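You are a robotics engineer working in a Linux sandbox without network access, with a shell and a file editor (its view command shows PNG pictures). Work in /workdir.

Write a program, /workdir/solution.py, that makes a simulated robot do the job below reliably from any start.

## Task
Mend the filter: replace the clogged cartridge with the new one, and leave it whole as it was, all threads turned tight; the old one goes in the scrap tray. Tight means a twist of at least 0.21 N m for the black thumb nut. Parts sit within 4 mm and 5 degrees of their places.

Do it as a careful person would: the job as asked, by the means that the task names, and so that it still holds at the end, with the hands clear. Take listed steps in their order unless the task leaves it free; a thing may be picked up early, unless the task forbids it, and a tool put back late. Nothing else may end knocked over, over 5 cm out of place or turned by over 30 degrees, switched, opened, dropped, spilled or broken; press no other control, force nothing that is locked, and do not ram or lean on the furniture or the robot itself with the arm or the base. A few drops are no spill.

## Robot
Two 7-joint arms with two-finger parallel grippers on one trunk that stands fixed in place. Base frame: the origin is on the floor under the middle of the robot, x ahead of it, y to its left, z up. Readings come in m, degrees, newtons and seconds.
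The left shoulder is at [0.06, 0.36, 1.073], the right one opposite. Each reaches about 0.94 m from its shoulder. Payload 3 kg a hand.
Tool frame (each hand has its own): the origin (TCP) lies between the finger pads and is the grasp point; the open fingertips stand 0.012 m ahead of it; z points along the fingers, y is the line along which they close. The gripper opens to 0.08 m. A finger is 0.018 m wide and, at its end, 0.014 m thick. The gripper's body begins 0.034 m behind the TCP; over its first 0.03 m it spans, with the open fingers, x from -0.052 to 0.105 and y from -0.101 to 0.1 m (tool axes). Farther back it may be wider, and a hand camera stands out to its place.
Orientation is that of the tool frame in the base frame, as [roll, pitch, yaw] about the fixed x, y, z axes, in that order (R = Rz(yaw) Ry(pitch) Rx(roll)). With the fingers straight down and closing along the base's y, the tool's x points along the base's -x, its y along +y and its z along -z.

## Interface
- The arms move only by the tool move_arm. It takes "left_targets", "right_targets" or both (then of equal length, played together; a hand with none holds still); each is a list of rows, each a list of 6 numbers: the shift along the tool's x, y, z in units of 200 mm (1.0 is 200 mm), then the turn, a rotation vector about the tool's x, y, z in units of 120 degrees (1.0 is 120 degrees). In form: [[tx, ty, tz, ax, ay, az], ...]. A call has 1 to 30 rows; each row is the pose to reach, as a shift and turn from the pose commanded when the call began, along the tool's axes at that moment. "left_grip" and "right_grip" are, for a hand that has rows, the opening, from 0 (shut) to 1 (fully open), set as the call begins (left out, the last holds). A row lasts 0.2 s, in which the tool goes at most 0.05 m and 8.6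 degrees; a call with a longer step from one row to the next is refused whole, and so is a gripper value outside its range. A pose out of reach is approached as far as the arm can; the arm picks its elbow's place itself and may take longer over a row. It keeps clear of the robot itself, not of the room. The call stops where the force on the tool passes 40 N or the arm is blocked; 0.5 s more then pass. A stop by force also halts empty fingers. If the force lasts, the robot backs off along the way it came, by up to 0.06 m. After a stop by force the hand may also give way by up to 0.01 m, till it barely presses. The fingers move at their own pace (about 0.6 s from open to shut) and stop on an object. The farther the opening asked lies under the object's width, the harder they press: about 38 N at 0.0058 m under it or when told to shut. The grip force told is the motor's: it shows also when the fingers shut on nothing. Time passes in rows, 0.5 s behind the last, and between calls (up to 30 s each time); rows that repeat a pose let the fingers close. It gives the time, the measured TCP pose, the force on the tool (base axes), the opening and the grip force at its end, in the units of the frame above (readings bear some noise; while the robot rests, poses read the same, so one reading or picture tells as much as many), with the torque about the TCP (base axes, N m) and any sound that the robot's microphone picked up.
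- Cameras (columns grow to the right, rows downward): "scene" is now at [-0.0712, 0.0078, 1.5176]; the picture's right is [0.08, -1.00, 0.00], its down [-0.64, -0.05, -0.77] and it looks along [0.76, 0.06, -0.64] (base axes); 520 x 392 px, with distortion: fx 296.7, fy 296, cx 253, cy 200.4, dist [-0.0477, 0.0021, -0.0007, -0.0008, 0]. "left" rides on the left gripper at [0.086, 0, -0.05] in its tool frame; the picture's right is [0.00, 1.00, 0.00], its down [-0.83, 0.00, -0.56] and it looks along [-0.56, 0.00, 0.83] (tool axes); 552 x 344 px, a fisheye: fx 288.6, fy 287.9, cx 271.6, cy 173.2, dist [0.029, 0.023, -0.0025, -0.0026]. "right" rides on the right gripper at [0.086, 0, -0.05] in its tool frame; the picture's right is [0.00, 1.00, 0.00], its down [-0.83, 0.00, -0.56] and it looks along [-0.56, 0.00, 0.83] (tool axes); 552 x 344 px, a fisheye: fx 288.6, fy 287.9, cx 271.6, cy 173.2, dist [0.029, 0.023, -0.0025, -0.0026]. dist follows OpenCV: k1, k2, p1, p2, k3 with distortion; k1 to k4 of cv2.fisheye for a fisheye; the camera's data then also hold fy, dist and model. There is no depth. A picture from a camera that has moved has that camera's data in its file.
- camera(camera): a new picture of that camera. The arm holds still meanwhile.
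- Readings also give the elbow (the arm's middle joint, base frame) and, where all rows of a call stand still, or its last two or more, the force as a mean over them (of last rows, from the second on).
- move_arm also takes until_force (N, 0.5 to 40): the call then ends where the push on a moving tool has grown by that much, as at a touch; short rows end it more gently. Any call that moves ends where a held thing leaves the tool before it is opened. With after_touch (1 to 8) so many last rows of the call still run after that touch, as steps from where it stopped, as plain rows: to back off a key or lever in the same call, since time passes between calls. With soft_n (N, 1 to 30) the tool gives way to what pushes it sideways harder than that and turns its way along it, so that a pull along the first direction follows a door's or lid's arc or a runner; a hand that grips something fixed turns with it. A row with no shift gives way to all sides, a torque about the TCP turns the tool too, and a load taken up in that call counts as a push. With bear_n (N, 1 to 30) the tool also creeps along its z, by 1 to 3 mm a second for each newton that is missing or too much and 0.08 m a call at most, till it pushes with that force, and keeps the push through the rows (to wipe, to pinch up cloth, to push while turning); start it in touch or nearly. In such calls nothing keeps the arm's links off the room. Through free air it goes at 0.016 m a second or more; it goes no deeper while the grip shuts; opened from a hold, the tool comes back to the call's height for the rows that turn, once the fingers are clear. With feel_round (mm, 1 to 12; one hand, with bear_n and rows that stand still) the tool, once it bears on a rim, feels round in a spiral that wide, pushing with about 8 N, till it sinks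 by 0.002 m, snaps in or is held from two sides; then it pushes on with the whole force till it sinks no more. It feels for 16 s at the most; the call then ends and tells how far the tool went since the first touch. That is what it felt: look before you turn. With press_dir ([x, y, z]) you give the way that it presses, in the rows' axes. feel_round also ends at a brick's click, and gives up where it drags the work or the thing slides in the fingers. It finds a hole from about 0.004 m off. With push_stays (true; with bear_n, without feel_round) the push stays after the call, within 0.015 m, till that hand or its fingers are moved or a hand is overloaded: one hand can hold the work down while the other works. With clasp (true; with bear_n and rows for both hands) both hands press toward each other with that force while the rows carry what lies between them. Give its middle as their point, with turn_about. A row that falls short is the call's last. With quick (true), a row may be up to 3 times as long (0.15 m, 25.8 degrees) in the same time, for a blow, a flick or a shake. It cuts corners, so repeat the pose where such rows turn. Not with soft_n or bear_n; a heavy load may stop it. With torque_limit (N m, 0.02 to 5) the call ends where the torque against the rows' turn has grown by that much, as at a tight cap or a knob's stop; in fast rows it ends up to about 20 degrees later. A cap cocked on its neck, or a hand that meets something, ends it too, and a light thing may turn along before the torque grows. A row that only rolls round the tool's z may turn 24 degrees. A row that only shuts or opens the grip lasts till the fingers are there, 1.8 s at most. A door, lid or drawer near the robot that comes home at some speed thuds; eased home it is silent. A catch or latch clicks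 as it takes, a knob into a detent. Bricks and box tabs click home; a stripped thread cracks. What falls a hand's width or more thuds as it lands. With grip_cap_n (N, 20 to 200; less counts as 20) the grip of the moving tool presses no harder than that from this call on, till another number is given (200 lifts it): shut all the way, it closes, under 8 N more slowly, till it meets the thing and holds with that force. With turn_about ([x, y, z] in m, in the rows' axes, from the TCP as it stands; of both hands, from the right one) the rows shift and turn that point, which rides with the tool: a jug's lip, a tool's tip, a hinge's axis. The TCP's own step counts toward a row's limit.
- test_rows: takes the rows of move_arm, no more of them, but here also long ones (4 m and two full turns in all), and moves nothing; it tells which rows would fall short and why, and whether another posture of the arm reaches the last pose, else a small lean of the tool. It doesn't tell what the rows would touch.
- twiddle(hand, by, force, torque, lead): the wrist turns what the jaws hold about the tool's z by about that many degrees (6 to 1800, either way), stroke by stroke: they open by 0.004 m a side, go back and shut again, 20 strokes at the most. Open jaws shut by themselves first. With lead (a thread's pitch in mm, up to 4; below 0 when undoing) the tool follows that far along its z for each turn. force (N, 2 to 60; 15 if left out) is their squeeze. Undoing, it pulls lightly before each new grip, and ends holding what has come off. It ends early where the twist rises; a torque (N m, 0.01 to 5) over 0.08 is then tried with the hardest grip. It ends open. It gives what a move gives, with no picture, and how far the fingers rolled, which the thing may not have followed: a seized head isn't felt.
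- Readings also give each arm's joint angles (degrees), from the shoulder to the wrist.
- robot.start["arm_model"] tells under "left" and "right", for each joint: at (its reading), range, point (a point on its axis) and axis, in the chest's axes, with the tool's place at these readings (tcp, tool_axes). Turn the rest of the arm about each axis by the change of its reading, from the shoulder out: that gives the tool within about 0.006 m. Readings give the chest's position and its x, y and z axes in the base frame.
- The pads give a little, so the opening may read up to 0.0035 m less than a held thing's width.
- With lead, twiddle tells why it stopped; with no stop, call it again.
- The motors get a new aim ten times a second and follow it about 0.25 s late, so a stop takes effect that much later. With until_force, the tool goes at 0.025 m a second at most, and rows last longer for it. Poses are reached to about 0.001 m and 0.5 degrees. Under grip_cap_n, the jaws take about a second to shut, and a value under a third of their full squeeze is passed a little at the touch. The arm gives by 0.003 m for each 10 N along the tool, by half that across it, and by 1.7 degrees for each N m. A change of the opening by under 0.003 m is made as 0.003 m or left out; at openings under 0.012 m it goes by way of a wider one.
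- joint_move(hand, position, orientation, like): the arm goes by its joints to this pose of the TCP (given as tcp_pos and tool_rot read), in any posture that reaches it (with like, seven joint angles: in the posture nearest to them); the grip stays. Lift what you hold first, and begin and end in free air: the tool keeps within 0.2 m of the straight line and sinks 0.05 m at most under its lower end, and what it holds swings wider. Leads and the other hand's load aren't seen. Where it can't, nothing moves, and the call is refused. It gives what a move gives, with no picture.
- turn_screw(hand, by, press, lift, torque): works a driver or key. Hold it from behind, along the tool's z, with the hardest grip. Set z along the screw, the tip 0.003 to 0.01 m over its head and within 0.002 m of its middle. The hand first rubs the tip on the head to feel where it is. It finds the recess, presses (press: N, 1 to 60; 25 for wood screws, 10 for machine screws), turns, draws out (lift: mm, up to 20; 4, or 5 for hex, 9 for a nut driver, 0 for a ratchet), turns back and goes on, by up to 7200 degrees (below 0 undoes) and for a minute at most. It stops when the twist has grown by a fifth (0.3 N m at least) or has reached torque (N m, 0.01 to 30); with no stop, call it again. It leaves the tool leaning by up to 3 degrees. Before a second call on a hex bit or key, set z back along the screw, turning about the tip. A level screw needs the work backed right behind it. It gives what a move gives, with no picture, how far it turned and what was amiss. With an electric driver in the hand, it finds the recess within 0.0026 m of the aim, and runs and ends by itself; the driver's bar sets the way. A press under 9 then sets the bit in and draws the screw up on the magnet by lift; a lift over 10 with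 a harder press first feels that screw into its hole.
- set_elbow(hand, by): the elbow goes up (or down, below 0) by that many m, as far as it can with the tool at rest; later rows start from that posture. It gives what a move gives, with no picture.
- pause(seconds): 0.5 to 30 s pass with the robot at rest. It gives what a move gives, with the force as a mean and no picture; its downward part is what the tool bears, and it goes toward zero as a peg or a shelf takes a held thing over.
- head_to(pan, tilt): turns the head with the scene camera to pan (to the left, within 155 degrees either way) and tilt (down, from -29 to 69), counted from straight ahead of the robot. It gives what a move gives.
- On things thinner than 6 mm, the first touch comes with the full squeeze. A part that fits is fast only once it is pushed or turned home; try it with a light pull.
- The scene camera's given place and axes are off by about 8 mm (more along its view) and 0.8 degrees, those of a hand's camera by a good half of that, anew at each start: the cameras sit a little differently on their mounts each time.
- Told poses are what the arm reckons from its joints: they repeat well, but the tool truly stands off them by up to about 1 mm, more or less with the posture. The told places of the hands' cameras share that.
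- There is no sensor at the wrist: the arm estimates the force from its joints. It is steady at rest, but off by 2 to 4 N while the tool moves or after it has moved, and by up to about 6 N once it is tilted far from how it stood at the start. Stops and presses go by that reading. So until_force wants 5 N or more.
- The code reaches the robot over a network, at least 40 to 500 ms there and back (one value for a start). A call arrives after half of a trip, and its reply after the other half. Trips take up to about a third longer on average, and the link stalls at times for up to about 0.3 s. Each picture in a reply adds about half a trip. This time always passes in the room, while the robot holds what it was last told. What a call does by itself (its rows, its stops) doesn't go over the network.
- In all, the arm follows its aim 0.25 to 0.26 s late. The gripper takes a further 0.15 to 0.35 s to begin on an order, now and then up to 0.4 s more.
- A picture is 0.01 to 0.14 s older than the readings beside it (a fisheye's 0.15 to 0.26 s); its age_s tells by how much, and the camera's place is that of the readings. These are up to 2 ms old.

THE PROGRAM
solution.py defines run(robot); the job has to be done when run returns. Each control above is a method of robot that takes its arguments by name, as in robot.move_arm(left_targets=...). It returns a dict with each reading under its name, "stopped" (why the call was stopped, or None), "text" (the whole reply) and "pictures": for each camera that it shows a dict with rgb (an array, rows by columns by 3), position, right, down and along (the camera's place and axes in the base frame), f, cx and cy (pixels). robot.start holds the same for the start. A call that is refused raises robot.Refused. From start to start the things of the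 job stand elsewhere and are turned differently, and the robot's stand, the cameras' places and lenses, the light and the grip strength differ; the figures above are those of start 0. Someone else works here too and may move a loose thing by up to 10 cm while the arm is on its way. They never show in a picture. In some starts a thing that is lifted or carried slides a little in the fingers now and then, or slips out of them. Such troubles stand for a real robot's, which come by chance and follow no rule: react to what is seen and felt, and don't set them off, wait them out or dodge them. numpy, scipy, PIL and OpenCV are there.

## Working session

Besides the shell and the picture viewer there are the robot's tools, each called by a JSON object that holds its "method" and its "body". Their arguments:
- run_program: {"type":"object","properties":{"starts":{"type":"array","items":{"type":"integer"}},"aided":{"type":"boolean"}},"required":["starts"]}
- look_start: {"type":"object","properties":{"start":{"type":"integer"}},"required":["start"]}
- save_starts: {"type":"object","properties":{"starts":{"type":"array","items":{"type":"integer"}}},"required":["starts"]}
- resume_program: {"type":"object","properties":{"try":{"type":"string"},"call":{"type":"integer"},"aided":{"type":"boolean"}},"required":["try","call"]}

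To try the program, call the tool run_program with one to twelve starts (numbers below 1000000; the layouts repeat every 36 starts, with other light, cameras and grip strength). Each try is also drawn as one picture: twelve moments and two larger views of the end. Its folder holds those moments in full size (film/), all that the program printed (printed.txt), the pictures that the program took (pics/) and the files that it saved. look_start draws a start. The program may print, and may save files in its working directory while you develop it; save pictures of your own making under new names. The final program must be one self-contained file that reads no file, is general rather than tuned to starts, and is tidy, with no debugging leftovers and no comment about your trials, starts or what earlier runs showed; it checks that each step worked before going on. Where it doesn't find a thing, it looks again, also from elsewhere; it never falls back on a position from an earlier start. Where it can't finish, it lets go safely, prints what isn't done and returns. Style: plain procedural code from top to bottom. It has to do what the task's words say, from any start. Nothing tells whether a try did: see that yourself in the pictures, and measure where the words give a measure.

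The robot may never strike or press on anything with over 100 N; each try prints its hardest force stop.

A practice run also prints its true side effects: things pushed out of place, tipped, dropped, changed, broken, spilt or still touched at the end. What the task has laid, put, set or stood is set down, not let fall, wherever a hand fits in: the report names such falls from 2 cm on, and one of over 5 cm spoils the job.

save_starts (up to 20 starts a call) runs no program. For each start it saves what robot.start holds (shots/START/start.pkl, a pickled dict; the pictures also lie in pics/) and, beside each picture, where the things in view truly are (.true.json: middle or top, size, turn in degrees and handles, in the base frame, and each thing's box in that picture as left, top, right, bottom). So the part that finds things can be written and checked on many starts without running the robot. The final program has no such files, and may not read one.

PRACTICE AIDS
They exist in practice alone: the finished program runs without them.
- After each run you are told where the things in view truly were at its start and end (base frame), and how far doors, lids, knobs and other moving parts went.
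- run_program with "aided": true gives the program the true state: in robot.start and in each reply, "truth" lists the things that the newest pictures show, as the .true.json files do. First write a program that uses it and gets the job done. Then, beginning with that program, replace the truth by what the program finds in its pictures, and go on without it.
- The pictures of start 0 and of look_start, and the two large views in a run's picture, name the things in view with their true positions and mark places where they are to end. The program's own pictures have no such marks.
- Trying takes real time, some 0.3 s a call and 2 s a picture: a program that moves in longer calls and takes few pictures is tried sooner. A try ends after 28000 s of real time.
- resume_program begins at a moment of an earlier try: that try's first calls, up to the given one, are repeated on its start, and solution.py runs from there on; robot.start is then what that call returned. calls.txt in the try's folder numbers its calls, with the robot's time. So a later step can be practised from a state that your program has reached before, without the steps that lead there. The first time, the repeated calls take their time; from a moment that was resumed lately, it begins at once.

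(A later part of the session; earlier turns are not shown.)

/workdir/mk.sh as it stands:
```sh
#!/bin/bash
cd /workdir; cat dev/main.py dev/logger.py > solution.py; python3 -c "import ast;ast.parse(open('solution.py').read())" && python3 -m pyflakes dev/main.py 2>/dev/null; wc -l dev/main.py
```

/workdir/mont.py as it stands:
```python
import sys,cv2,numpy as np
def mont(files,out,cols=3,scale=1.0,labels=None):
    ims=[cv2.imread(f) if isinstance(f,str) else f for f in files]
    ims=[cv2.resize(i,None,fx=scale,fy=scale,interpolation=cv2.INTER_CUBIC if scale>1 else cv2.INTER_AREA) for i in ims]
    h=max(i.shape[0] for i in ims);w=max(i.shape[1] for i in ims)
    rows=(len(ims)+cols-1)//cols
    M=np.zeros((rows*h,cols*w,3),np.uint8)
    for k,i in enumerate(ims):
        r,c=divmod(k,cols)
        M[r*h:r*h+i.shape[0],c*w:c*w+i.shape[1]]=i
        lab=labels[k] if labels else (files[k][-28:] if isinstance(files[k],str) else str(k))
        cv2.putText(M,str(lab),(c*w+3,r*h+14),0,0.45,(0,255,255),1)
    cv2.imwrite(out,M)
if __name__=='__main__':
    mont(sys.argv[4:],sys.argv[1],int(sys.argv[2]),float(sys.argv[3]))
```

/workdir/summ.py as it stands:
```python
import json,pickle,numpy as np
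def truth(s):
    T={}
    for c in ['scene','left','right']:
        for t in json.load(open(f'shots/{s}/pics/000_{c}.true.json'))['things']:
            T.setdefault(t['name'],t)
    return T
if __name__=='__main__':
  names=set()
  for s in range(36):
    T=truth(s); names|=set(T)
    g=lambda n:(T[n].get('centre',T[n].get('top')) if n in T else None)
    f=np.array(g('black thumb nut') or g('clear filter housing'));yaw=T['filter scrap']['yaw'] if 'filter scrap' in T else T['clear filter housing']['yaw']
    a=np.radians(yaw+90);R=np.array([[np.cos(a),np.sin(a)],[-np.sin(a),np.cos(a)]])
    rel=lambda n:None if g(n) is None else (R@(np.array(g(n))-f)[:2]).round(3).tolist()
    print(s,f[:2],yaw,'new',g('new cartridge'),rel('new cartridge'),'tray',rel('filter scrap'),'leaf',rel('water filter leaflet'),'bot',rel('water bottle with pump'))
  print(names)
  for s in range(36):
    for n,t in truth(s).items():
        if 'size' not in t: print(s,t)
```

```bash
cd /workdir; cat dev/logger.py; cat anom.py; cat ed.py; cat lg.py; cat pic.py
```

```text
# ================================================================ development logger (not part of the final program)
import time as _time, traceback as _tb
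_run = run
_L = {"f": None, "depth": 0, "n": 0, "truth": {}}
_NAMES = {"base": "water filter base", "tray": "scrap tray", "housing": "clear filter housing", "thumb nut": "black thumb nut",
          "carbon block": "black carbon block", "sealing disc": "blue sealing disc"}


def _log(*a):
    _L["f"].write(" " * _L["depth"] + " ".join(str(x) for x in a) + "\n"); _L["f"].flush()


def _fmt(v):
        return "view" if "rgb" in v else "{..}"
    if isinstance(v, np.ndarray):
        return "[" + " ".join("%.4f" % x for x in v.ravel()[:6]) + "]"
    if isinstance(v, (tuple, list)):
        return "(" + ",".join(_fmt(x) for x in v[:4]) + ")"
    if isinstance(v, float):
        return "%.3f" % v
    return getattr(v, "__name__", str(v))


def _true(name):
    for k, t in _L["truth"].items():
        if k == _NAMES.get(name, name) or k.endswith(name.split()[-1]) and name not in ("new cartridge", "clogged cartridge"):
            return np.array(t.get("centre", t.get("top")))


SLIP_P = 0
_rng = np.random.default_rng()


def _emulate(robot, k):
    """Development only: lets go of the carried part in mid-move, to exercise the recovery."""
    if not state["held"]:
        _L["plan"] = None
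        return None
    hand, name, _ = state["held"]
    if _L.get("plan") is None:
        _L["plan"] = _rng.uniform(0.025, 0.13) if _rng.random() < SLIP_P and _L.get("slips", 0) < 6 else 99
    if hand + "_targets" not in k or len(k) > 1:
        return None
    rows = np.vstack([np.zeros(6), k[hand + "_targets"]])
    path = np.cumsum(0.2 * np.linalg.norm(np.diff(rows[:, :3], axis=0), axis=1))
    if path[-1] < _L["plan"]:
        _L["plan"] -= path[-1]
        return None
    i = max(0, int(np.argmax(path >= _L["plan"])) - 1)
    if i:
        robot.move_arm(**{hand + "_targets": rows[1:i + 1].tolist()})
    rest_rows = (rows[i + 1:i + 5] - rows[i]) * [1, 1, 1, 0, 0, 0]
    r = robot.move_arm(**{hand + "_targets": rest_rows.tolist(), hand + "_grip": opening_for(name) / 0.08})
    robot.pause(seconds=2)
    found = None
    for cam in ("scene", hand):
        t = robot.camera(camera=cam).get("truth") or []
        for x in t["things"] if isinstance(t, dict) else t:
            if x["name"] == _NAMES.get(name, name):
                found = x
    _L["slips"] = _L.get("slips", 0) + 1
    _log("#%d cam scene" % _L["n"]); _log("#%d cam %s" % (_L["n"] + 1000, hand))
    _log("EMU", name, "from", "rod" if name in state["stack"] or apart(tcp(hand), place("base")) < 0.02 else "table", "tcp", np.round(1000 * (np.array(r[hand + "_tcp_pos"]) - level(place("base"), TABLE))).astype(int).tolist(),
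         "->", found and (np.round(1000 * (np.array(found["centre"]) - level(place("base"), TABLE))).astype(int).tolist(), "tilt", found.get("tilt")))
    return dict(r, stopped="the held thing left the tool")


class _Robot:
    def __init__(self, robot):
        self._r, self.start, self.Refused = robot, robot.start, robot.Refused

    def __getattr__(self, name):
        def call(**k):
            _L["n"] += 1
            short = {a: (len(v) if a.endswith("targets") else _fmt(v)) for a, v in k.items()}
            try:
                r = (SLIP_P and name == "move_arm" and _emulate(self._r, k)) or getattr(self._r, name)(**k)
            except Exception as e:
                _log("#%d REFUSED" % _L["n"], name, short, e)
                raise
            if r.get("truth"):
                t = r["truth"]
                t = t["things"] if isinstance(t, dict) else t
                _L["truth"] = {x["name"]: x for x in t}
                for x in t:
                    p = np.array(x.get("centre", x.get("top"))); old = _L.setdefault("last", {}).get(x["name"])
                    held = state.get("held") and _true(state["held"][1]) is not None and np.allclose(_true(state["held"][1]), p)
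                    if old is not None and not held and (np.linalg.norm(p - old) > 0.004 or x.get("tilt", 0) > 4):
                        _log("TRUTH", x["name"], _fmt(old), "->", _fmt(p), "tilt", x.get("tilt"))
                    _L["last"][x["name"]] = None if held else p
            hand = k.get("hand") or ("left" if "left_targets" in k else "right" if "right_targets" in k else None)
            if name == "camera":
                _log("#%d cam" % _L["n"], k["camera"], "t=%.0f" % r.get("time", 0))
            elif hand:
                keep, state["reading"] = state["reading"], r
                a = stance(hand); state["reading"] = keep
                opts = " ".join("%s=%s" % (x, y) for x, y in short.items() if x != "hand").replace(hand + "_targets=", "rows=").replace(hand + "_", "")
                _log("#%d" % _L["n"], name.replace("move_arm", "mv"), hand[0].upper(), opts, "t=%.0f" % r["time"], _fmt(np.array(r[hand + "_tcp_pos"])),
                     "h%.1f l%.1f" % tuple(a[:2]), "gap%.1f" % (1000 * r[hand + "_finger_gap"]), "Tz%.2f" % r[hand + "_ft_torque"][2] if a[1] < 5 else "", "F", np.round(r[hand + "_contact_force"]).astype(int).tolist(),
                     "J", np.round(r[hand + "_joint angles"]).astype(int).tolist(), ("STOP:" + str(r["stopped"])[:110]) if r["stopped"] else "",
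                     *[ln[:200] for ln in r["text"].split("\n") if any(w in ln.lower() for w in ("sound", "thud", "crack", "felt", "rolled", "short", "click"))])
            return r
        return call


def _wrap(name):
    f = globals()[name]

    def g(*a, **k):
        quiet = name in ("spot", "fit", "parking_place")
        if name == "fit" and _L.get("in_spot"):
            return f(*a, **k)
        if not quiet:
            _log(">", name, *[_fmt(x) for x in a])
        _L["depth"] += 1
        _L["in_spot"] = name == "spot"
        t0 = _time.process_time()
        try:
            r = f(*a, **k)
        except Exception as e:
            _L["depth"] -= 1
            _log("!", name, repr(e))
            raise
        _L["in_spot"] = False
        _L["depth"] -= 1
        if quiet:
            top = r
            true = _true(a[1]) if name != "parking_place" else None
            err = "" if top is None or true is None else "err(%.1f %.1f)" % tuple(1000 * (top - true)[:2])
            _log("=", name, a[1], _fmt(top), err)
        elif name in ("calibrate", "chart"):
            _log("<", name, {h: np.round(1000 * m, 1).tolist() for h, m in state["mount"].items() if m.any()}, _fmt(state["place"]["base"]),
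                 state["facing"], "%.3f %.3f" % (state["front"], state["end"]))
        elif r is not None:
            _log("<", name, _fmt(r))
        return r
    g.__name__ = name
    globals()[name] = g


for _n in ("spot fit parking_place chart search calibrate survey take lift set_down park discard in_tray aim_at_rod thread_on recover carry "
           "reach_nut unscrew withstands tighten give_up regrip stand_up free_base").split():
    if _n in globals():
        _wrap(_n)


POST = False


def _post():
    hand = state["away"]
    move(hand, level(tcp(hand), 0.999))
    set_jaws(hand, 0)
    for sign, n in ((1, 7),):
        for k in range(n):
            act("move_arm", **{hand + "_targets": [[0, 0, 0, 0, 0, sign * 1.0 / 120]] * 3})
            act("pause", seconds=0.5)
            tq = state["reading"][hand + "_ft_torque"]
            state["robot"].camera(camera=hand)
            _log("POST", sign, k, tq, "h%.1f" % stance(hand)[0], [(n, t["yaw"]) for n, t in _L["truth"].items() if "nut" in n or "base" in n])
    let_go(hand, "thumb nut")


def run(robot):
    _L["f"] = open("log.txt", "w")
    if SLIP_P:
        globals()["tighten"] = lambda hand: True
    try:
        _run(_Robot(robot))
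        if POST and robot.start.get("truth") and "thumb nut" in state["stack"] and "new cartridge" in state["stack"]:
            _post()
    except Exception:
        _log(_tb.format_exc())
        print(_tb.format_exc()[-600:])
    _log("END t=%.0f" % state["reading"]["time"])
import sys,re,glob
for pat in sys.argv[1:]:
  for d in sorted(glob.glob('runs/'+pat+'*')):
    out=[];n=0;step='';w=[]
    for l in open(d+'/log.txt'):
        m=re.match(r' *#(\d+)',l)
        if m: n=int(m[1])
        s=l.strip()
        if re.match(r'> (carry|unscrew|tighten|survey)',s): step=re.sub(r'clogged cartridge','old',s[2:]).replace('carry ','').replace('new cartridge','new').replace('carbon ','').replace('sealing ','').replace('thumb ','').replace('thread_on','on')
        a=None
        if 'REFUSED' in s: a='REFUSED '+s[-80:]
        elif 'STOP:' in s and not re.search('changed by as much|come off|twist at the wrist',s): a='STOP '+s.split('STOP:')[1][:70]
        elif s.startswith('EMU'): a=s
        elif s.startswith('= spot') and n>40 and 'tray' not in s and (m:=re.search(r'err\((\S+) (\S+)\)',s)) and abs(float(m[1]))+abs(float(m[2]))>15: a=s
        elif 'feel_round' in s: a='feel'
        elif s.startswith('> search'): a=s[2:]
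        elif re.match(r'< (take|set_down|thread_on|discard|aim_at_rod|withstands|tighten|in_tray) False',s): a=s[2:]
        elif s.startswith('! ') and 'Slipped' in s and not s.startswith('! thread'): a=s[2:]
        elif s.startswith('TRUTH'):
            p=re.findall(r'\[(\S+) (\S+) (\S+)\]',s); dd=[round(1000*(float(b)-float(a))) for a,b in zip(*p)]
            if 'nut' not in s or abs(dd[0])+abs(dd[1])>3: a='TRUTH %s %s %s'%(s.split(' [')[0].split()[-1],dd,s.split('tilt')[1].strip())
        elif re.search('thud|crack|click',s): a='SOUND '+s[-50:]
        elif s.startswith('> take') and 'wanted' : pass
        if a: out.append(f'#{n}[{step}] {a}')
        if 'Tz' in s and 'rows=4 t=' in s and step.startswith('tighten') and 'gap3' in s: w.append(re.search(r'gap(\S+) Tz(\S+)',s).groups())
        if 'twiddle' in s and step.startswith('tighten'): w.append((re.search(r'rolled: (\S+)',s)[1].replace('.0',''),))
    print(d[5:],' '.join('/'.join(x) for x in w).replace('/0.','/.').replace('720 ','7 '))
    for o in out[:22]: print('    ',o)
import re
class Ed:
    def __init__(s,f='dev/main.py'): s.f=f; s.s=open(f).read()
    def rep(s,a,b,n=1):
        assert a in s.s,a
        s.s=s.s.replace(a,b) if n==0 else s.s.replace(a,b,n)
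    def func(s,name,new):
        m=re.search(r'^def '+name+r'\(.*?(?=^\n\n(?:def |# ---)|\Z)',s.s,re.S|re.M); assert m,name
        s.s=s.s[:m.start()]+(new.strip('\n')+'\n' if new else '')+s.s[m.end()+(0 if new else 2):]
    def save(s): open(s.f,'w').write(s.s)
import sys,re
# usage: lg.py run [mode] [from] [to] ; mode s = steps only (with times), f = full
f=sys.argv[1]; mode=sys.argv[2] if len(sys.argv)>2 else 's'
lo=int(sys.argv[3]) if len(sys.argv)>3 else 0; hi=int(sys.argv[4]) if len(sys.argv)>4 else 1e9
n=0;t=0
for l in open(f'runs/{f}/log.txt'):
    l=l.rstrip(); m=re.match(r' *#(\d+)',l)
    if m:
        n=int(m[1]); k=re.search(r' t=(\d+)',l)
        if k and ' cam ' not in l: t=int(k[1])
    if not lo<=n<=hi: continue
    l=re.sub(r'stopped in row (\d+) \(\w+ hand\): ',r'r\1 ',l).replace('the force on the tool changed by as much as was asked','force').replace('; the commanded pose is now the m','').replace('clogged cartridge','old').replace('new cartridge','new').replace('carbon ','').replace('sealing ','').replace('thumb ','').replace('until_force','uf').replace(', ',',')
    l=re.sub(r'; the comm.*','',l)
    if mode=='f':
        if ' cam ' in l: print(re.sub(r' t=\d+','',l),end=' '); continue
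        print(l[:230])
    elif mode=='n':
        if ' cam ' in l: print(re.sub(r' t=\d+','',l),end=' '); continue
        print(re.sub(r' J \[.*?\]','',l)[:200])
    elif not m and not re.match(r' *(= |> rest|< |> lift)',l): print(l[:150],f'#{n} t{t}')
    elif mode=='v' and not m and re.match(r' *(= |< )',l): print(l[:150])
    elif m and ('STOP' in l and mode=='v' or 'REFUSED' in l): print(re.sub(r' J \[.*?\]','',l)[:200])
import sys,glob,re,json,cv2,numpy as np
from mont import mont
def pics(run):
    calls=[int(m[1]) for l in open(f'runs/{run}/log.txt') if (m:=re.match(r' *#(\d+) cam',l))]
    files=[f for f in sorted(glob.glob(f'runs/{run}/pics/*.png'),key=lambda f:int(f.split('/')[-1].split('_')[0])) if '/000_' not in f]
    return dict(zip(calls,files))
def load(f):
    d=json.load(open(f[:-4]+'.json')); d={k:(np.array(v) if isinstance(v,list) else v) for k,v in d.items()}
    d['rgb']=cv2.imread(f)[...,::-1].copy(); return d
if __name__=='__main__':
    # pic.py cols scale run:call ...
    F=[];L=[]
    for a in sys.argv[3:]:
        if ':' in a: run,a=a.split(':')
        F.append(pics(run)[int(a)]); L.append(f'{run}#{a}')
    mont(F,'m1.png',int(sys.argv[1]),float(sys.argv[2]),L)
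```

```bash
cd /workdir; cat dev/fake.py; ls runs | tail -40
```

```text
"""Offline stand-in for the robot: min-norm IK, ray-cast pictures, clearance metrics."""
import sys; sys.path.insert(0,'dev'); sys.path.insert(0,'.')
import pickle, numpy as np, cv2, os, traceback, time
from scipy.spatial.transform import Rotation as R
import kin
from summ import truth
Z=np.array([0,0,1.])
def dirn(a): return np.array([np.cos(np.radians(a)),np.sin(np.radians(a)),0])
class Refused(Exception): pass
P_={ # radius,height,seat,top colour,side colour,band
 'clogged cartridge':(.0205,.052,.024,(215,215,210),(130,95,45),.004),'new cartridge':(.0205,.052,.024,(220,220,215),(200,200,195),.052),
 'carbon block':(.0205,.04,.076,(215,215,210),(25,25,25),.004),'sealing disc':(.0205,.012,.116,(30,80,180),(25,65,150),.012),
 'housing':(.0285,.11,.024,(25,70,170),(120,125,135),.004),'thumb nut':(.016,.018,.134,(28,28,28),(20,20,20),.018)}
RAYS={}
def rays(p):
    key=(p['model'],p['f'])
    if key not in RAYS:
        h,w=p['rgb'].shape[:2]; u,v=np.meshgrid((np.arange(w)-p['cx'])/p['f'],(np.arange(h)-p['cy'])/p['fy']); k=p['dist']
        rd=np.hypot(u,v)+1e-9; t=rd.copy()
        for i in range(12): t=rd/(1+k[0]*t**2+k[1]*t**4+k[2]*t**6+k[3]*t**8) if i else t*.9
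        RAYS[key]=np.stack([u/rd*np.sin(t),v/rd*np.sin(t),np.cos(t)],-1).reshape(-1,3).astype(np.float32)
    return RAYS[key]
def box(x0,x1,y0,y1,z0,z1,n=(3,9,3)): return np.mgrid[x0:x1:n[0]*1j,y0:y1:n[1]*1j,z0:z1:n[2]*1j].reshape(3,-1).T
HANDP=np.vstack([box(-.03,.03,-.1,.1,-.1,-.037),box(-.052,-.032,-.03,.03,-.091,-.046,(2,3,2)),box(.032,.108,-.02,.02,-.089,-.055,(5,3,2))])
class Fake:
    Refused=Refused
    def __init__(s,layout,seed=0,trouble=0):
        s.rng=np.random.default_rng(seed*100+layout); s.trouble=trouble; s.layout=layout
        st=pickle.load(open(f'shots/{layout}/start.pkl','rb')); T=truth(layout); s.st=st
        s.F=np.array(T['clear filter housing']['centre'])*[1,1,0]; a=T['filter scrap']['yaw']+90; s.X,s.Y=dirn(a),dirn(a+90)
        s.base=s.F.copy(); s.tray=np.array(T['filter scrap']['top'])*[1,1,0]
        s.stack=['clogged cartridge','carbon block','sealing disc','housing','thumb nut']
        s.top={n:s.F+Z*(.85+P_[n][2]+P_[n][1]) for n in s.stack}; s.top['new cartridge']=np.array(T['new cartridge']['centre'])+.026*Z
        s.leaf=(s.rng.uniform(.095,.125),s.rng.uniform(-.04,.02)) if layout not in (18,13) else (.117,.015)
        s.q={h:np.array(st[h+'_joint angles']) for h in ('left','right')}; s.gap={h:.08 for h in s.q}; s.cmd={h:kin.fk(h,s.q[h])[:2] for h in s.q}
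        s.held=None; s.t=0; s.n=0; s.low={}; s.notes=[]; s.screwed=True; s.tight=False; s.slip=None; s.events=0
        s.mount={h:(s.rng.normal(0,.0025,3),s.rng.normal(0,.004,3)) for h in s.q}
        s.start=dict(s.read(None),arm_model=st['arm_model'],pictures={'scene':st['pictures']['scene'],**{h:s.picture(h) for h in s.q}})
    def rel(s,p): return np.stack([(p-s.F)@s.X,(p-s.F)@s.Y,p[...,2]],-1)
    def read(s,stopped):
        r={'stopped':stopped,'text':'','time':s.t,'chest position':s.st['chest position']}
        for h in s.q:
            x,M,P,A=kin.fk(h,s.q[h]); r.update({h+'_tcp_pos':x.round(4).tolist(),h+'_tool_rot':R.from_matrix(M).as_euler('xyz',degrees=True).round(1).tolist(),
               h+'_contact_force':[0,0,0],h+'_ft_torque':[0,0,0],h+'_finger_gap':s.gap[h],h+'_joint angles':s.q[h].round(1).tolist(),h+'_elbow':P[3].tolist()})
        return r
    # ---- pictures
    def picture(s,h):
        x,M,_,_=kin.fk(h,s.q[h]); p=dict(s.st['pictures'][h]); ax=M@np.array([[0,1,0],[-.829,0,-.559],[-.559,0,.829]]).T; pos=x+M@[.086,0,-.05]
        p.update(position=pos,right=ax[:,0],down=ax[:,1],along=ax[:,2])
        eye=(pos+ax@s.mount[h][0]).astype(np.float32); D=rays(p)@(ax@R.from_rotvec(s.mount[h][1]).as_matrix()).T.astype(np.float32)
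        depth=np.full(len(D),9,np.float32); col=np.tile(np.float32([150,120,75]),(len(D),1))
        def put(i,t,c):
            k=(t>0)&(t<depth[i]); depth[i[k]]=t[k]; col[i[k]]=c
        allI=np.arange(len(D))
        def plane(p0,n,inside,c):
            with np.errstate(all='ignore'):
                t=((p0-eye)@n/(D@n.astype(np.float32))).astype(np.float32); k=inside(s.rel(eye+D*t[:,None])); put(allI[k],t[k],c)
        def cyl(top,r,hh,ct,cs,band=0,bore=0):
            c=top-hh/2*Z-eye; d=np.linalg.norm(c); rr=np.hypot(r,hh/2)
            i=allI[D@(c/d).astype(np.float32)>np.sqrt(1-(rr/d)**2)] if d>rr else allI
            d=D[i]; o=eye-top
            with np.errstate(all='ignore'):
                t=-o[2]/d[:,2]; q=np.hypot(o[0]+t*d[:,0],o[1]+t*d[:,1]); k=(q<r)&(q>=bore); put(i[k],t[k],ct); k=q<bore; put(i[k],t[k],(50,50,50))
                a=d[:,0]**2+d[:,1]**2; b=o[0]*d[:,0]+o[1]*d[:,1]; t=(-b-np.sqrt(b*b-a*(o[0]**2+o[1]**2-r*r)))/a; z=o[2]+t*d[:,2]
                k=(z<0)&(z>=-band); put(i[k],t[k],np.array(ct)*.9); k=(z<-band)&(z>-hh); put(i[k],t[k],cs)
        plane(s.F+.85*Z,Z,lambda r:(r[:,0]>-.155)&(r[:,0]<.3)&(r[:,1]<.305),(135,48,33))
        plane(s.F+.31*s.X,s.X,lambda r:r[:,2]>0,(170,168,165))
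        n=s.X*.866-Z*.5; plane(s.F+s.leaf[0]*s.X+.85*Z,n,lambda r:(r[:,2]>.85)&(r[:,2]<1.115)&(abs(r[:,1]-s.leaf[1])<.21),(190,186,175))
        tr=s.rel(s.tray)
        for z in (.854,.859,.864,.868,.872,.876): plane(s.F+z*Z,Z,lambda r:(abs(r[:,0]-tr[0])<.045)&(abs(r[:,1]-tr[1])<.055)&((z<.86)|(abs(r[:,0]-tr[0])>.04)|(abs(r[:,1]-tr[1])>.05)),(190,100,20))
        cyl(s.F+.12*s.X-.47*s.Y+1.17*Z,.135,.32,(50,120,160),(45,75,110)); cyl(s.base+.8675*Z,.0654,.0175,(185,185,188),(140,60,45)); cyl(s.base+.999*Z,.003,.13,(150,150,150),(120,120,120))
        for nme,t in s.top.items():
            r,hh,_,ct,cs,band=P_[nme]; cyl(t,r,hh,ct,cs,band,.004)
        for sg in (-1,1):
            for z in (.004,-.01,-.024): cyl(x+M@[0,sg*(s.gap[h]/2+.009-min(z,0)*.4),z]+.008*Z,.009,.016,(35,35,35),(30,30,30))
        im=cv2.GaussianBlur(col.reshape(*p['rgb'].shape),(0,0),.9)+s.rng.normal(0,2,p['rgb'].shape).astype(np.float32)
        p['rgb']=im.clip(0,255).astype(np.uint8); s.lastpic=p['rgb']; return p
    def camera(s,camera): s.n+=1; s.t+=.5; return dict(s.read(None),pictures={camera:s.picture(camera)})
    # ---- clearances
    def body(s,h):
        x,M,P,A=kin.fk(h,s.q[h]); up=A[5]*(1 if h=='right' else -1); fa=A[4]*np.sign(A[4]@(P[4]-P[3])); z=M[:,2]
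        sp=[(P[0]+(P[3]-P[0])*t,.065) for t in (.5,.75,1)]+[(P[3]+A[3]*t,.06) for t in (-.06,.06)]+[(P[4]-fa*t,.06) for t in (.2,.25,.3)]
        sp+=[(P[4]-fa*t+up*.075,.045) for t in (0,.05,.1,.15)]+[(P[4]+up*t,.055) for t in (-.01,.03,.07)]+[(x-z*t,.047) for t in (.13,.17,.21,.245)]
        fg=np.array([[a,sg*(s.gap[h]/2+y),zz] for sg in (-1,1) for a in (-.009,.009) for y,zz in ((0.001,.012),(.014,.012),(.02,-.012),(.03,-.034))])
        pts=x+np.vstack([HANDP,fg])@M.T
        return np.vstack([[p for p,r in sp],pts]),np.r_[[r for p,r in sp],np.zeros(len(pts))],len(sp),x
    def mark(s,key,v):
        if v<s.low.get(key,(9,))[0]: s.low[key]=(v,s.n)
    def check(s,h):
        p,rad,na,x=s.body(h); hn=s.held[1] if s.held and s.held[0]==h else None
        if hn:
            ring=s.top[hn]+P_[hn][0]*np.array([dirn(a) for a in range(0,360,45)]); p=np.vstack([p,ring,ring-P_[hn][1]*Z]); rad=np.r_[rad,np.zeros(16)]
        r=s.rel(p); nb=len(p)-(16 if hn else 0)
        def boxd(lo,hi,q=r):
            d=np.maximum(np.array(lo)-q,q-np.array(hi)); return np.linalg.norm(np.maximum(d,0),axis=1)+np.minimum(d.max(1),0)
        def cyld(c,rr,z0,z1):
            d=np.stack([np.linalg.norm((p-c)[:,:2],axis=1)-rr,np.maximum(z0-p[:,2],p[:,2]-z1)],1); return np.linalg.norm(np.maximum(d,0),axis=1)+np.minimum(d.max(1),0)
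        B=s.F+.12*s.X-.47*s.Y; lq=np.stack([(r[:,0]-s.leaf[0])*.866-(r[:,2]-.85)*.5,r[:,1]-s.leaf[1],(r[:,0]-s.leaf[0])*.5+(r[:,2]-.85)*.866],1)
        D={'bottle':np.minimum.reduce([cyld(B,.135,.85,1.18),cyld(B,.085,.85,1.23),cyld(B,.04,.85,1.39),boxd((-.092,-.485,1.27),(.1,-.455,1.335))]),
           'leaf':boxd((0,-.21,0),(.004,.21,.306),lq),'wall':.31-r[:,0],'chair':boxd((.12,.33,0),(.26,.8,.95)),'table':boxd((-.155,-2,0),(.3,.305,.85))[:nb],
           'base':np.minimum(cyld(s.base,.0654,.85,.868),boxd((.044,-.01,.85),(.07,.085,.932),s.rel(p-s.base+s.F)))[:nb],'rod':cyld(s.base,.003,.85,.999)[:nb]}
        tr=s.rel(s.tray); D['tray']=boxd((tr[0]-.045,tr[1]-.055,.85),(tr[0]+.045,tr[1]+.055,.876))[:nb-16 if np.linalg.norm((x-s.tray)[:2])<.02 else nb if hn=='clogged cartridge' else None]
        for n,t in s.top.items():
            near=np.linalg.norm((t-x)[:2])<.012
            if n!=hn and not near: D['part']=np.minimum(D.get('part',9),cyld(t,P_[n][0],t[2]-P_[n][1],t[2]))
        for k,d in D.items():
            d=d-rad[:len(d)]; s.mark(k,d[na:].min()); s.mark(k+'A',d[:na].min())
        o='left' if h=='right' else 'right'; po,ro,_,_=s.body(o); s.mark('arms',(np.linalg.norm(p[:,None]-po[None],axis=2)-rad[:,None]-ro[None]).min())
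        s.mark('trunk',(np.minimum(boxd((-.2,-.25,0),(.1,.25,1.2),p),np.linalg.norm(p-[-.1,0,1.5],axis=1)-.13)-rad)[2:].min())
        m=np.minimum(s.q[h]-kin.LIM[:,0],kin.LIM[:,1]-s.q[h]); s.mark('lim%d'%(m.argmin()+1),m.min()/1000); s.mark('J6',s.q[h][5]/1000)
    def support(s,n,top):
        d=np.linalg.norm((top-s.base)[:2])
        if d<.003:
            if n=='thumb nut': return .992
            return .85+P_[n][2] if n=='housing' else max([.874]+[s.top[k][2] for k in s.stack if k!=n])
        if d<P_[n][0]+.003 and top[2]-P_[n][1]>.99: return .999
        if d<.0654+P_[n][0]: return .8675
        return .854 if np.linalg.norm((top-s.tray)[:2])<.05 else .85
    def drop(s,why):
        n=s.held[1]; s.held=None; z=s.support(n,s.top[n]); fall=s.top[n][2]-P_[n][1]-z
        if fall>.006: s.notes.append(f'{why} {n} fell {fall*1000:.0f} #{s.n}')
        if z==.999: s.notes.append(f'{n} left on the rod tip')
        s.top[n][2]=z+P_[n][1]
        if np.linalg.norm((s.top[n]-s.base)[:2])<.003:
            s.top[n][:2]=s.base[:2]
            if n not in s.stack: s.stack.append(n)
    def grip(s,h,g):
        x,M,_,_=kin.fk(h,s.q[h])
        if s.held and s.held[0]==h:
            if g*.08>s.gap[h]: s.drop('released'); s.gap[h]=g*.08
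            return
        for n,t in sorted(s.top.items(),key=lambda k:-P_[k[0]][0]):
            if np.linalg.norm((t-x)[:2])<.012 and t[2]-P_[n][1]-.002<x[2]<t[2]+.01 and g*.08<2*P_[n][0]:
                s.gap[h]=2*P_[n][0]-.001; off=(t-x)@M; off[1]=0 if n not in s.stack else off[1]; s.held=(h,n,off); s.z0=t[2]
                s.slip=s.rng.uniform(.005,.03) if s.rng.random()<.1*s.trouble else None
                return
        s.gap[h]=g*.08
    def disturb(s,h):
        x=kin.fk(h,s.q[h])[0]
        for n in [k for k in s.top if k not in s.stack and k!='clogged cartridge']:
            if not s.held and .08<np.linalg.norm(s.top[n]-x)<.2 and s.events<2 and s.rng.random()<.008*s.trouble:
                for _ in range(30):
                    t=s.top[n]+s.rng.uniform(.04,.1)*dirn(s.rng.uniform(0,360)); r=s.rel(t); rr=P_[n][0]
                    if r[0]>-.155+rr+.01 and r[0]<s.leaf[0]-rr-.02 and r[1]<.28 and np.hypot(r[0]-.12,r[1]+.47)>.165+rr and np.linalg.norm((t-s.base)[:2])>.085+rr and np.linalg.norm((t-s.tray)[:2])>.08+rr \
                       and all(np.linalg.norm((t-u)[:2])>rr+P_[k][0]+.02 for k,u in s.top.items() if k!=n):
                        s.top[n]=t; s.events+=1; s.notes.append(f'moved {n} to {r[:2].round(3)} #{s.n}'); break
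    def move_arm(s,left_targets=None,right_targets=None,left_grip=None,right_grip=None,until_force=None,feel_round=None,**k):
        h='left' if left_targets else 'right'; rows=np.array(left_targets or right_targets,float); g=left_grip if h=='left' else right_grip; s.n+=1
        if len(rows)>30: raise Refused('too many rows')
        full=np.vstack([np.zeros(6),rows]); Rs=R.from_rotvec(full[:,3:]*120,degrees=True)
        if np.linalg.norm(np.diff(full[:,:3],axis=0),axis=1).max()>.25 or np.degrees((Rs[:-1].inv()*Rs[1:]).magnitude()).max()>8.6: raise Refused('step too long')
        if g is not None: s.grip(h,g)
        p0,M0=s.cmd[h]; stopped=None
        if feel_round and s.held and np.linalg.norm((s.top[s.held[1]]-s.base)[:2])<.006: rows[:,:3]=((s.base-s.top[s.held[1]])*[1,1,0])@M0/.2
        for row in rows:
            p,M=p0+M0@row[:3]*.2,M0@R.from_rotvec(row[3:]*120,degrees=True).as_matrix(); s.t+=max(.2,np.linalg.norm(p-s.cmd[h][0])/.025 if until_force else 0)
            if s.held and s.held[0]==h:
                n=s.held[1]; t=p+M@s.held[2]; pen=s.support(n,t)-(t[2]-P_[n][1])
                if pen>.0005 and p[2]<s.cmd[h][0][2]-1e-5:
                    p=p+(pen-.0005)*Z; stopped='force'
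                    if not until_force and pen>.004: s.notes.append(f'rammed {n} #{s.n}')
            mid=((p+s.cmd[h][0])/2,s.cmd[h][1]@R.from_rotvec(R.from_matrix(s.cmd[h][1].T@M).as_rotvec()/2).as_matrix())
            s.q[h]=kin.step(h,kin.step(h,s.q[h],*mid,it=1),p,M,it=3); s.cmd[h]=(p,M); x,Mx,_,_=kin.fk(h,s.q[h])
            if s.held and s.held[0]==h:
                n=s.held[1]; s.top[n]=x+Mx@s.held[2]
                if n in s.stack and s.top[n][2]-P_[n][1]>.999: s.stack.remove(n)
                if n in s.stack and np.linalg.norm((s.top[n]-s.base)[:2])>.004: s.notes.append(f'dragged the filter #{s.n}')
                if s.slip and s.top[n][2]>s.z0+s.slip: s.drop('slipped'); s.gap[h]=0.; stopped='the held thing left the tool'; s.notes.append(f'slip {n} #{s.n}')
            s.check(h); s.disturb(h)
            if stopped: break
        e=kin.err(h,s.q[h],*s.cmd[h])[0]
        if np.linalg.norm(e[:3])>.002 or np.linalg.norm(e[3:])>.02: s.notes.append(f'short {h} {np.linalg.norm(e[:3])*1000:.0f} #{s.n}'); s.cmd[h]=kin.fk(h,s.q[h])[:2]
        s.t+=.7; return s.read(stopped)
    def pause(s,seconds): s.n+=1; s.t+=seconds; return s.read(None)
    def joint_move(s,hand,position,orientation,like):
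        s.n+=1; M=R.from_euler('xyz',orientation,degrees=True).as_matrix(); q0=s.q[hand]; q1=kin.nearest(hand,like,np.array(position),M)
        if np.linalg.norm(kin.err(hand,q1,np.array(position),M)[0])>.003: raise Refused('no posture')
        for t in np.linspace(0,1,2+int(abs(q1-q0).max()/4)):
            s.q[hand]=q0+t*(q1-q0)
            if s.held and s.held[0]==hand: x,Mx,_,_=kin.fk(hand,s.q[hand]); s.top[s.held[1]]=x+Mx@s.held[2]
            s.check(hand)
        s.mark('reset',-abs(q1-q0).max()/1000 if abs(q1-q0).max()<70 or abs(q0[4])>40 and abs(q1[4])>40 else 0); s.cmd[hand]=kin.fk(hand,q1)[:2]; s.t+=3; return s.read(None)
    def twiddle(s,hand,by,force,torque,lead):
        s.n+=1; s.t+=abs(by)/13; n='thumb nut'; x,M,_,_=kin.fk(hand,s.q[hand]); stopped=None; dz=-np.clip(by,-720,720)/360*abs(lead)/1000
        if np.linalg.norm((s.top[n]-x)[:2])>.003 or abs(s.top[n][2]-x[2])>.008 or M[2,2]>-.998: s.notes.append(f'twiddle off the nut #{s.n}')
        else:
            if by<0 and s.top[n][2]+dz>1.0095: stopped='it has come off its thread and is still held'; dz=1.013-s.top[n][2]
            if by>0 and s.top[n][2]+dz<1.002: stopped='the twist at the wrist rose to the torque asked for'; dz=1.002-s.top[n][2]
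            s.top[n]=s.top[n]+dz*Z; s.tight=by>0 and bool(stopped)
        for k in np.linspace(0,1,9):
            s.q[hand]=kin.step(hand,s.q[hand],x+dz*Z,M@R.from_euler('z',45*np.sin(2*np.pi*k),degrees=True).as_matrix()); s.check(hand)
        s.cmd[hand]=(x+dz*Z,M); s.gap[hand]=.048
        if by<0 and stopped: s.grip(hand,0)
        return dict(s.read(stopped),**{'fingers rolled':-dz/abs(lead)*360000})
    def verdict(s):
        ok=s.stack==['new cartridge','carbon block','sealing disc','housing','thumb nut'] and s.tight and np.linalg.norm((s.top['clogged cartridge']-s.tray)[:2])<.03 and not s.held
        lim={'J6':.005,'reset':-.05,'arms':.04,'trunk':.03}
        low=' '.join(f'{k}={v*1000:.0f}#{n}' for k,(v,n) in sorted(s.low.items(),key=lambda k:k[1]) if v<lim.get(k,.02 if k.endswith('A') else .003 if k in('rod','tray') else .001 if k=='table' else .009))
        return f"{'ok ' if ok else 'BAD'} t={s.t:.0f} n={s.n} {low} | {'; '.join(s.notes[:7])}"
def one(a):
    layout,seed,trouble=a; os.environ['OMP_NUM_THREADS']='1'; cv2.setNumThreads(1)
    import io,contextlib
    G={'__name__':'sol'}; d=f'runs/f{seed}_start{layout}'; os.makedirs(d,exist_ok=True)
    exec(compile(open('dev/main.py').read()+open('dev/logger.py').read().replace('"log.txt"',repr(d+'/log.txt')),'sol','exec'),G)
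    f=Fake(layout,seed,trouble); out=io.StringIO(); t0=time.time()
    with contextlib.redirect_stdout(out): G['run'](f)
    cv2.imwrite(d+'/last.png',f.lastpic[...,::-1])
    L=open(d+'/log.txt').read(); f.notes.insert(0,'takes %d searches %d'%(L.count('> take'),L.count('> search')))
    return f"{layout:2d} {f.verdict()} {out.getvalue().replace('The filter is mended.','').strip()[-400:]}".replace('\n',' ')+f' ({time.time()-t0:.0f}s)'
if __name__=='__main__':
    from multiprocessing import Pool
    seed,trouble=int(sys.argv[1]),float(sys.argv[2]); L=[int(a) for a in sys.argv[3:]] or range(36)
    with Pool(2) as p:
        for r in p.imap(one,[(l,seed,trouble) for l in L]): print(r,flush=True)
f0_start6
f0_start7
f0_start8
f0_start9
f1_start0
f1_start1
f1_start10
f1_start11
f1_start12
f1_start13
f1_start14
f1_start15
f1_start16
f1_start17
f1_start18
f1_start19
f1_start2
f1_start20
f1_start21
f1_start22
f1_start23
f1_start24
f1_start25
f1_start26
f1_start27
f1_start28
f1_start29
f1_start3
f1_start30
f1_start31
f1_start32
f1_start33
f1_start34
f1_start35
f1_start4
f1_start5
f1_start6
f1_start7
f1_start8
f1_start9
```

```bash
cd /workdir; python3 lg.py f1_start7 v | tail -40; echo ------; python3 lg.py f1_start18 v | tail -60
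```

```text
 > discard #115 t470
  = spot tray [0.7490 0.1769 0.8760]
  > set_down [0.7490 0.1769 0.9060] #119 t473
   #121 mv L rows=2 uf=9 t=477 [0.7490 0.1770 0.8945] h12.2 l57.0 gap40.0  F [0,0,0] STOP:force
  < set_down True
  > in_tray old left #123 t480
   = spot nut None
   = spot disc None
   = spot old [0.7501 0.1773 0.9020]
   = spot housing None
   = spot new None
   = spot block None
   = spot tray [0.7500 0.1789 0.8760]
   = spot nut None
   = spot disc None
   = spot housing None
   = spot new None
   = spot block None
   = spot old [0.7501 0.1773 0.9020]
  < in_tray True
 < discard True
> carry new thread_on #128 t481
 > take new 0.015 #128 t481
  = spot nut None
  = spot disc None
  = spot old None
  = spot housing [0.7463 -0.2002 0.9600]
  = spot block None
  = spot new None
  > search new #133 t490
   = spot new None
   = spot new None
   = spot new None
   = spot new None
   = spot new None
  < search False
 ! take Stuck('the new is not to be seen standing on the table') #150 t510
! carry Stuck('the new is not to be seen standing on the table') #150 t510
> give_up #150 t510
END t=512 #151 t512
------
 < take False
 > take new 0.015 #153 t523
  = spot nut [0.7002 -0.2198 0.8680]
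  = spot disc None
  = spot old None
  = spot housing [0.6411 -0.4250 0.9600]
  = spot block [0.6113 -0.0189 0.8900]
  = spot new [0.8702 -0.3159 0.9020]
 < take False
 > take new 0.015 #156 t525
  = spot nut [0.7002 -0.2197 0.8680]
  = spot disc None
  = spot old None
  = spot housing [0.6410 -0.4251 0.9600]
  = spot block [0.6113 -0.0189 0.8900]
  = spot new [0.8702 -0.3159 0.9020]
 < take False
 > take new 0.015 #159 t527
  = spot nut [0.7001 -0.2198 0.8680]
  = spot disc None
  = spot old None
  = spot housing [0.6411 -0.4250 0.9600]
  = spot block [0.6113 -0.0189 0.8900]
  = spot new [0.8702 -0.3159 0.9020]
 < take False
 > take new 0.015 #162 t529
  = spot nut [0.7001 -0.2199 0.8680]
  = spot disc None
  = spot old None
  = spot housing [0.6411 -0.4250 0.9600]
  = spot block [0.6113 -0.0189 0.8900]
  = spot new [0.8703 -0.3159 0.9020]
 < take False
 > take new 0.015 #165 t531
  = spot nut [0.7002 -0.2198 0.8680]
  = spot disc None
  = spot old None
  = spot housing [0.6411 -0.4250 0.9600]
  = spot block [0.6113 -0.0189 0.8900]
  = spot new [0.8702 -0.3160 0.9020]
 < take False
 > take new 0.015 #168 t533
  = spot nut [0.7002 -0.2197 0.8680]
  = spot disc None
  = spot old None
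  = spot housing [0.6410 -0.4250 0.9600]
  = spot block [0.6113 -0.0190 0.8900]
  = spot new [0.8703 -0.3158 0.9020]
 < take False
 > take new 0.015 #171 t535
  = spot nut [0.7002 -0.2198 0.8680]
  = spot disc None
  = spot old None
  = spot housing [0.6410 -0.4250 0.9600]
  = spot block [0.6113 -0.0189 0.8900]
  = spot new [0.8702 -0.3159 0.9020]
 < take False
! carry Stuck('the new could not be brought to its place') #174 t537
> give_up #174 t537
END t=541 #175 t541
```

```bash
cd /workdir; cat dev/dbg.py; grep -n "spot new\|parking_place\|< chart" runs/f1_start7/log.txt | head -30; echo; grep -n "spot new\|parking_place\|< chart" runs/f1_start18/log.txt | head -24; python3 lg.py f1_start18 n 140 153
```

```text
import sys; sys.path.insert(0,'dev'); sys.path.insert(0,'.')
import main, fake, numpy as np, cv2
from main import *
from mont import mont
np.set_printoptions(precision=3,suppress=True,linewidth=200)
class Halt(BaseException): pass
def until(layout,n,seed=0,trouble=0):
    f=fake.Fake(layout,seed,trouble); old=f.read
    def read(stopped):
        if f.n>n: raise Halt
        return old(stopped)
    f.read=read
    try: main.run(f)
    except Halt: pass
    return f
def draw(pts=(),c=.002):
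    F=place('base'); G=grid(F,.85,.46,c); i=np.full((*G.shape[:2],3),200,np.uint8); i[inland(G)<0]=120; i[room(G)<=0]=(80,40,40); i[room(G+[0,0,.1])<=0]=(40,40,40)
    px=lambda p:(int((p[1]-G[0,0,1])/c),int((p[0]-G[0,0,0])/c))
    for n in state['place']: cv2.circle(i,px(place(n)),int(THINGS[n]['radius']/c),(0,0,255),1)
    for p in pts: cv2.circle(i,px(p),0,(255,0,255) if p[2]>.96 else (0,130,0),1)
    return i[::-1,::-1][90:370].copy()
9: < chart {} [0.7200 -0.0400 0.8675] 0 0.568 0.256
51: < chart {'left': [-0.2, 4.4, -3.6, 2.1, -2.5, 5.0], 'right': [-1.0, -1.6, 3.9, 5.4, -0.7, -5.7]} [0.7160 -0.0501 0.8675] 0 0.564 0.254
62: = spot new cartridge None 
63: = spot new cartridge [0.6585 -0.1985 0.9020] 
64: = spot new cartridge None 
65: = spot new cartridge None 
66: = spot new cartridge None 
67: = spot new cartridge [0.6582 -0.1990 0.9020] 
68: = spot new cartridge [0.6577 -0.1992 0.9020] 
69: = spot new cartridge [0.6576 -0.1989 0.9020] 
70: = spot new cartridge None 
71: = spot new cartridge None 
73: < chart {'left': [-0.2, 4.4, -3.6, 2.1, -2.5, 5.0], 'right': [-1.0, -1.6, 3.9, 5.4, -0.7, -5.7]} [0.7160 -0.0501 0.8675] 0 0.564 0.254
98:  = parking_place thumb nut [0.6260 -0.1100 0.8680] 
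115:  = spot new cartridge None 
124:  = parking_place housing [0.7459 -0.2000 0.9600] 
142:  = spot new cartridge None 
151:  = parking_place sealing disc [0.6410 0.0550 0.8620] 
170:  = spot new cartridge None 
179:  = parking_place carbon block [0.6111 -0.0200 0.8900] 
197:  = spot new cartridge None 
224:   = spot new cartridge None 
231:   = spot new cartridge None 
247:  = spot new cartridge None 
251:   = spot new cartridge None 
254:   = spot new cartridge None 
257:   = spot new cartridge None 
261:   = spot new cartridge None 
265:   = spot new cartridge None 

9: < chart {} [0.7160 -0.0480 0.8675] 0 0.560 0.256
51: < chart {'left': [-1.2, 1.3, 0.0, -7.7, 1.3, -0.6], 'right': [-1.4, 0.8, 1.7, 0.2, -5.0, -1.1]} [0.7160 -0.0500 0.8675] 0 0.560 0.250
62: = spot new cartridge None 
63: = spot new cartridge [0.8701 -0.3161 0.9020] 
64: = spot new cartridge [0.8698 -0.3159 0.9020] 
65: = spot new cartridge [0.8697 -0.3160 0.9020] 
66: = spot new cartridge [0.8699 -0.3160 0.9020] 
67: = spot new cartridge [0.8700 -0.3158 0.9020] 
68: = spot new cartridge [0.8701 -0.3162 0.9020] 
69: = spot new cartridge [0.8701 -0.3162 0.9020] 
70: = spot new cartridge [0.8697 -0.3161 0.9020] 
71: = spot new cartridge [0.8698 -0.3163 0.9020] 
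73: < chart {'left': [-1.2, 1.3, 0.0, -7.7, 1.3, -0.6], 'right': [-1.4, 0.8, 1.7, 0.2, -5.0, -1.1]} [0.7160 -0.0500 0.8675] 0 0.560 0.250
98:  = parking_place thumb nut [0.6410 -0.1550 0.8680] 
115:  = spot new cartridge [0.8699 -0.3163 0.9020] 
124:  = parking_place housing [0.6410 -0.4249 0.9600] 
141:  = spot new cartridge [0.8699 -0.3161 0.9020] 
160:  = spot new cartridge [0.8698 -0.3160 0.9020] 
169:  = parking_place sealing disc [0.6409 0.0550 0.8620] 
188:  = spot new cartridge [0.8698 -0.3159 0.9020] 
208:  = spot new cartridge [0.8698 -0.3158 0.9020] 
217:  = parking_place carbon block [0.6109 -0.0200 0.8900] 
235:  = spot new cartridge [0.8698 -0.3160 0.9020] 
262:   = spot new cartridge None 
  #140 cam left   = spot tray [0.7490 0.1770 0.8760]
  > set_down [0.7490 0.1770 0.9060]
   #141 mv L rows=4 t=512 [0.7490 0.1770 0.9250] h12.1 l57.0 gap40.0  F [0,0,0]
   #142 mv L rows=2 uf=9 t=514 [0.7490 0.1771 0.8945] h12.1 l57.0 gap40.0  F [0,0,0] STOP:force
   #143 mv L rows=1 grip=0.787 t=515 [0.7490 0.1771 0.8945] h12.1 l57.0 gap63.0  F [0,0,0]
   #144 mv L rows=3 t=516 [0.7490 0.1771 0.9395] h12.1 l57.0 gap63.0  F [0,0,0]
  < set_down True
  > in_tray old left
   #145 mv L rows=4 t=518 [0.6903 0.1644 1.0300] h12.1 l57.0 gap63.0  F [0,0,0]
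   #147 cam left    = spot nut None
   = spot disc None
   = spot old [0.7500 0.1772 0.9020]
   = spot housing None
   = spot new None
   = spot block None
   = spot tray [0.7500 0.1790 0.8760]
   #149 cam left    = spot nut None
   = spot disc None
   = spot housing None
   = spot new None
   = spot block None
   = spot old [0.7500 0.1772 0.9020]
  < in_tray True
 < discard True
> carry new thread_on
 > take new 0.015
  #150 joint_move R position=(0.480,-0.440,1.110) orientation=(180.000,0.000,180.000) like=(-8,-23,-2,136) t=523 [0.4801 -0.4399 1.1100] h-180.0 l0.0 gap79.0 Tz0.00 F [0,0,0]
  #151 mv R rows=1 grip=0.787 t=523 [0.4801 -0.4399 1.1100] h-180.0 l0.0 gap63.0 Tz0.00 F [0,0,0]
  #153 cam right   = spot nut [0.7002 -0.2198 0.8680]
  = spot disc None
  = spot old None
  = spot housing [0.6411 -0.4250 0.9600]
  = spot block [0.6113 -0.0189 0.8900]
  = spot new [0.8702 -0.3160 0.9020]
 < take False
 > take new 0.015
```

View /workdir/runs/f1_start7/last.png

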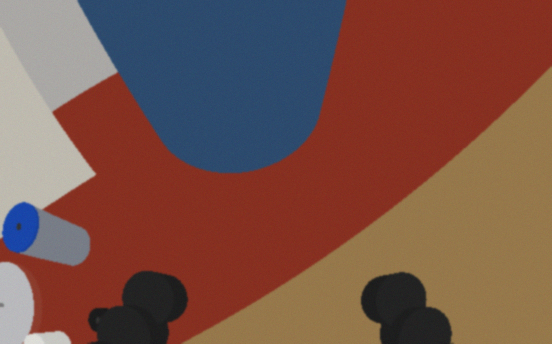

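```bash
cd /workdir; ./mk.sh; grep -n "^SLIP_P" solution.py; OMP_NUM_THREADS=1 timeout 570 python3 dev/fake.py 0 0 18 13 0 21 12 15 29 7 3 26 33 10 2>&1 | cut -c1-220
```

```text
1000 dev/main.py
1033:SLIP_P = 0
18 BAD t=501 n=153  | takes 12 searches 0 The filter is not mended: the new cartridge could not be brought to its place. On the rod: nothing. (42s)
13 ok  t=907 n=256  | takes 9 searches 0  (49s)
 0 ok  t=900 n=250 base=6#145 | takes 9 searches 0  (48s)
21 ok  t=899 n=253  | takes 10 searches 0  (51s)
12 ok  t=932 n=272  | takes 11 searches 1  (53s)
15 ok  t=907 n=253  | takes 9 searches 0  (50s)
29 ok  t=892 n=248  | takes 9 searches 0  (49s)
 7 ok  t=903 n=257  | takes 10 searches 1  (54s)
 3 ok  t=913 n=262  | takes 10 searches 1  (51s)
26 ok  t=889 n=249  | takes 9 searches 0  (50s)
33 ok  t=897 n=251  | takes 9 searches 0  (51s)
10 ok  t=891 n=249  | takes 9 searches 0  (50s)
```

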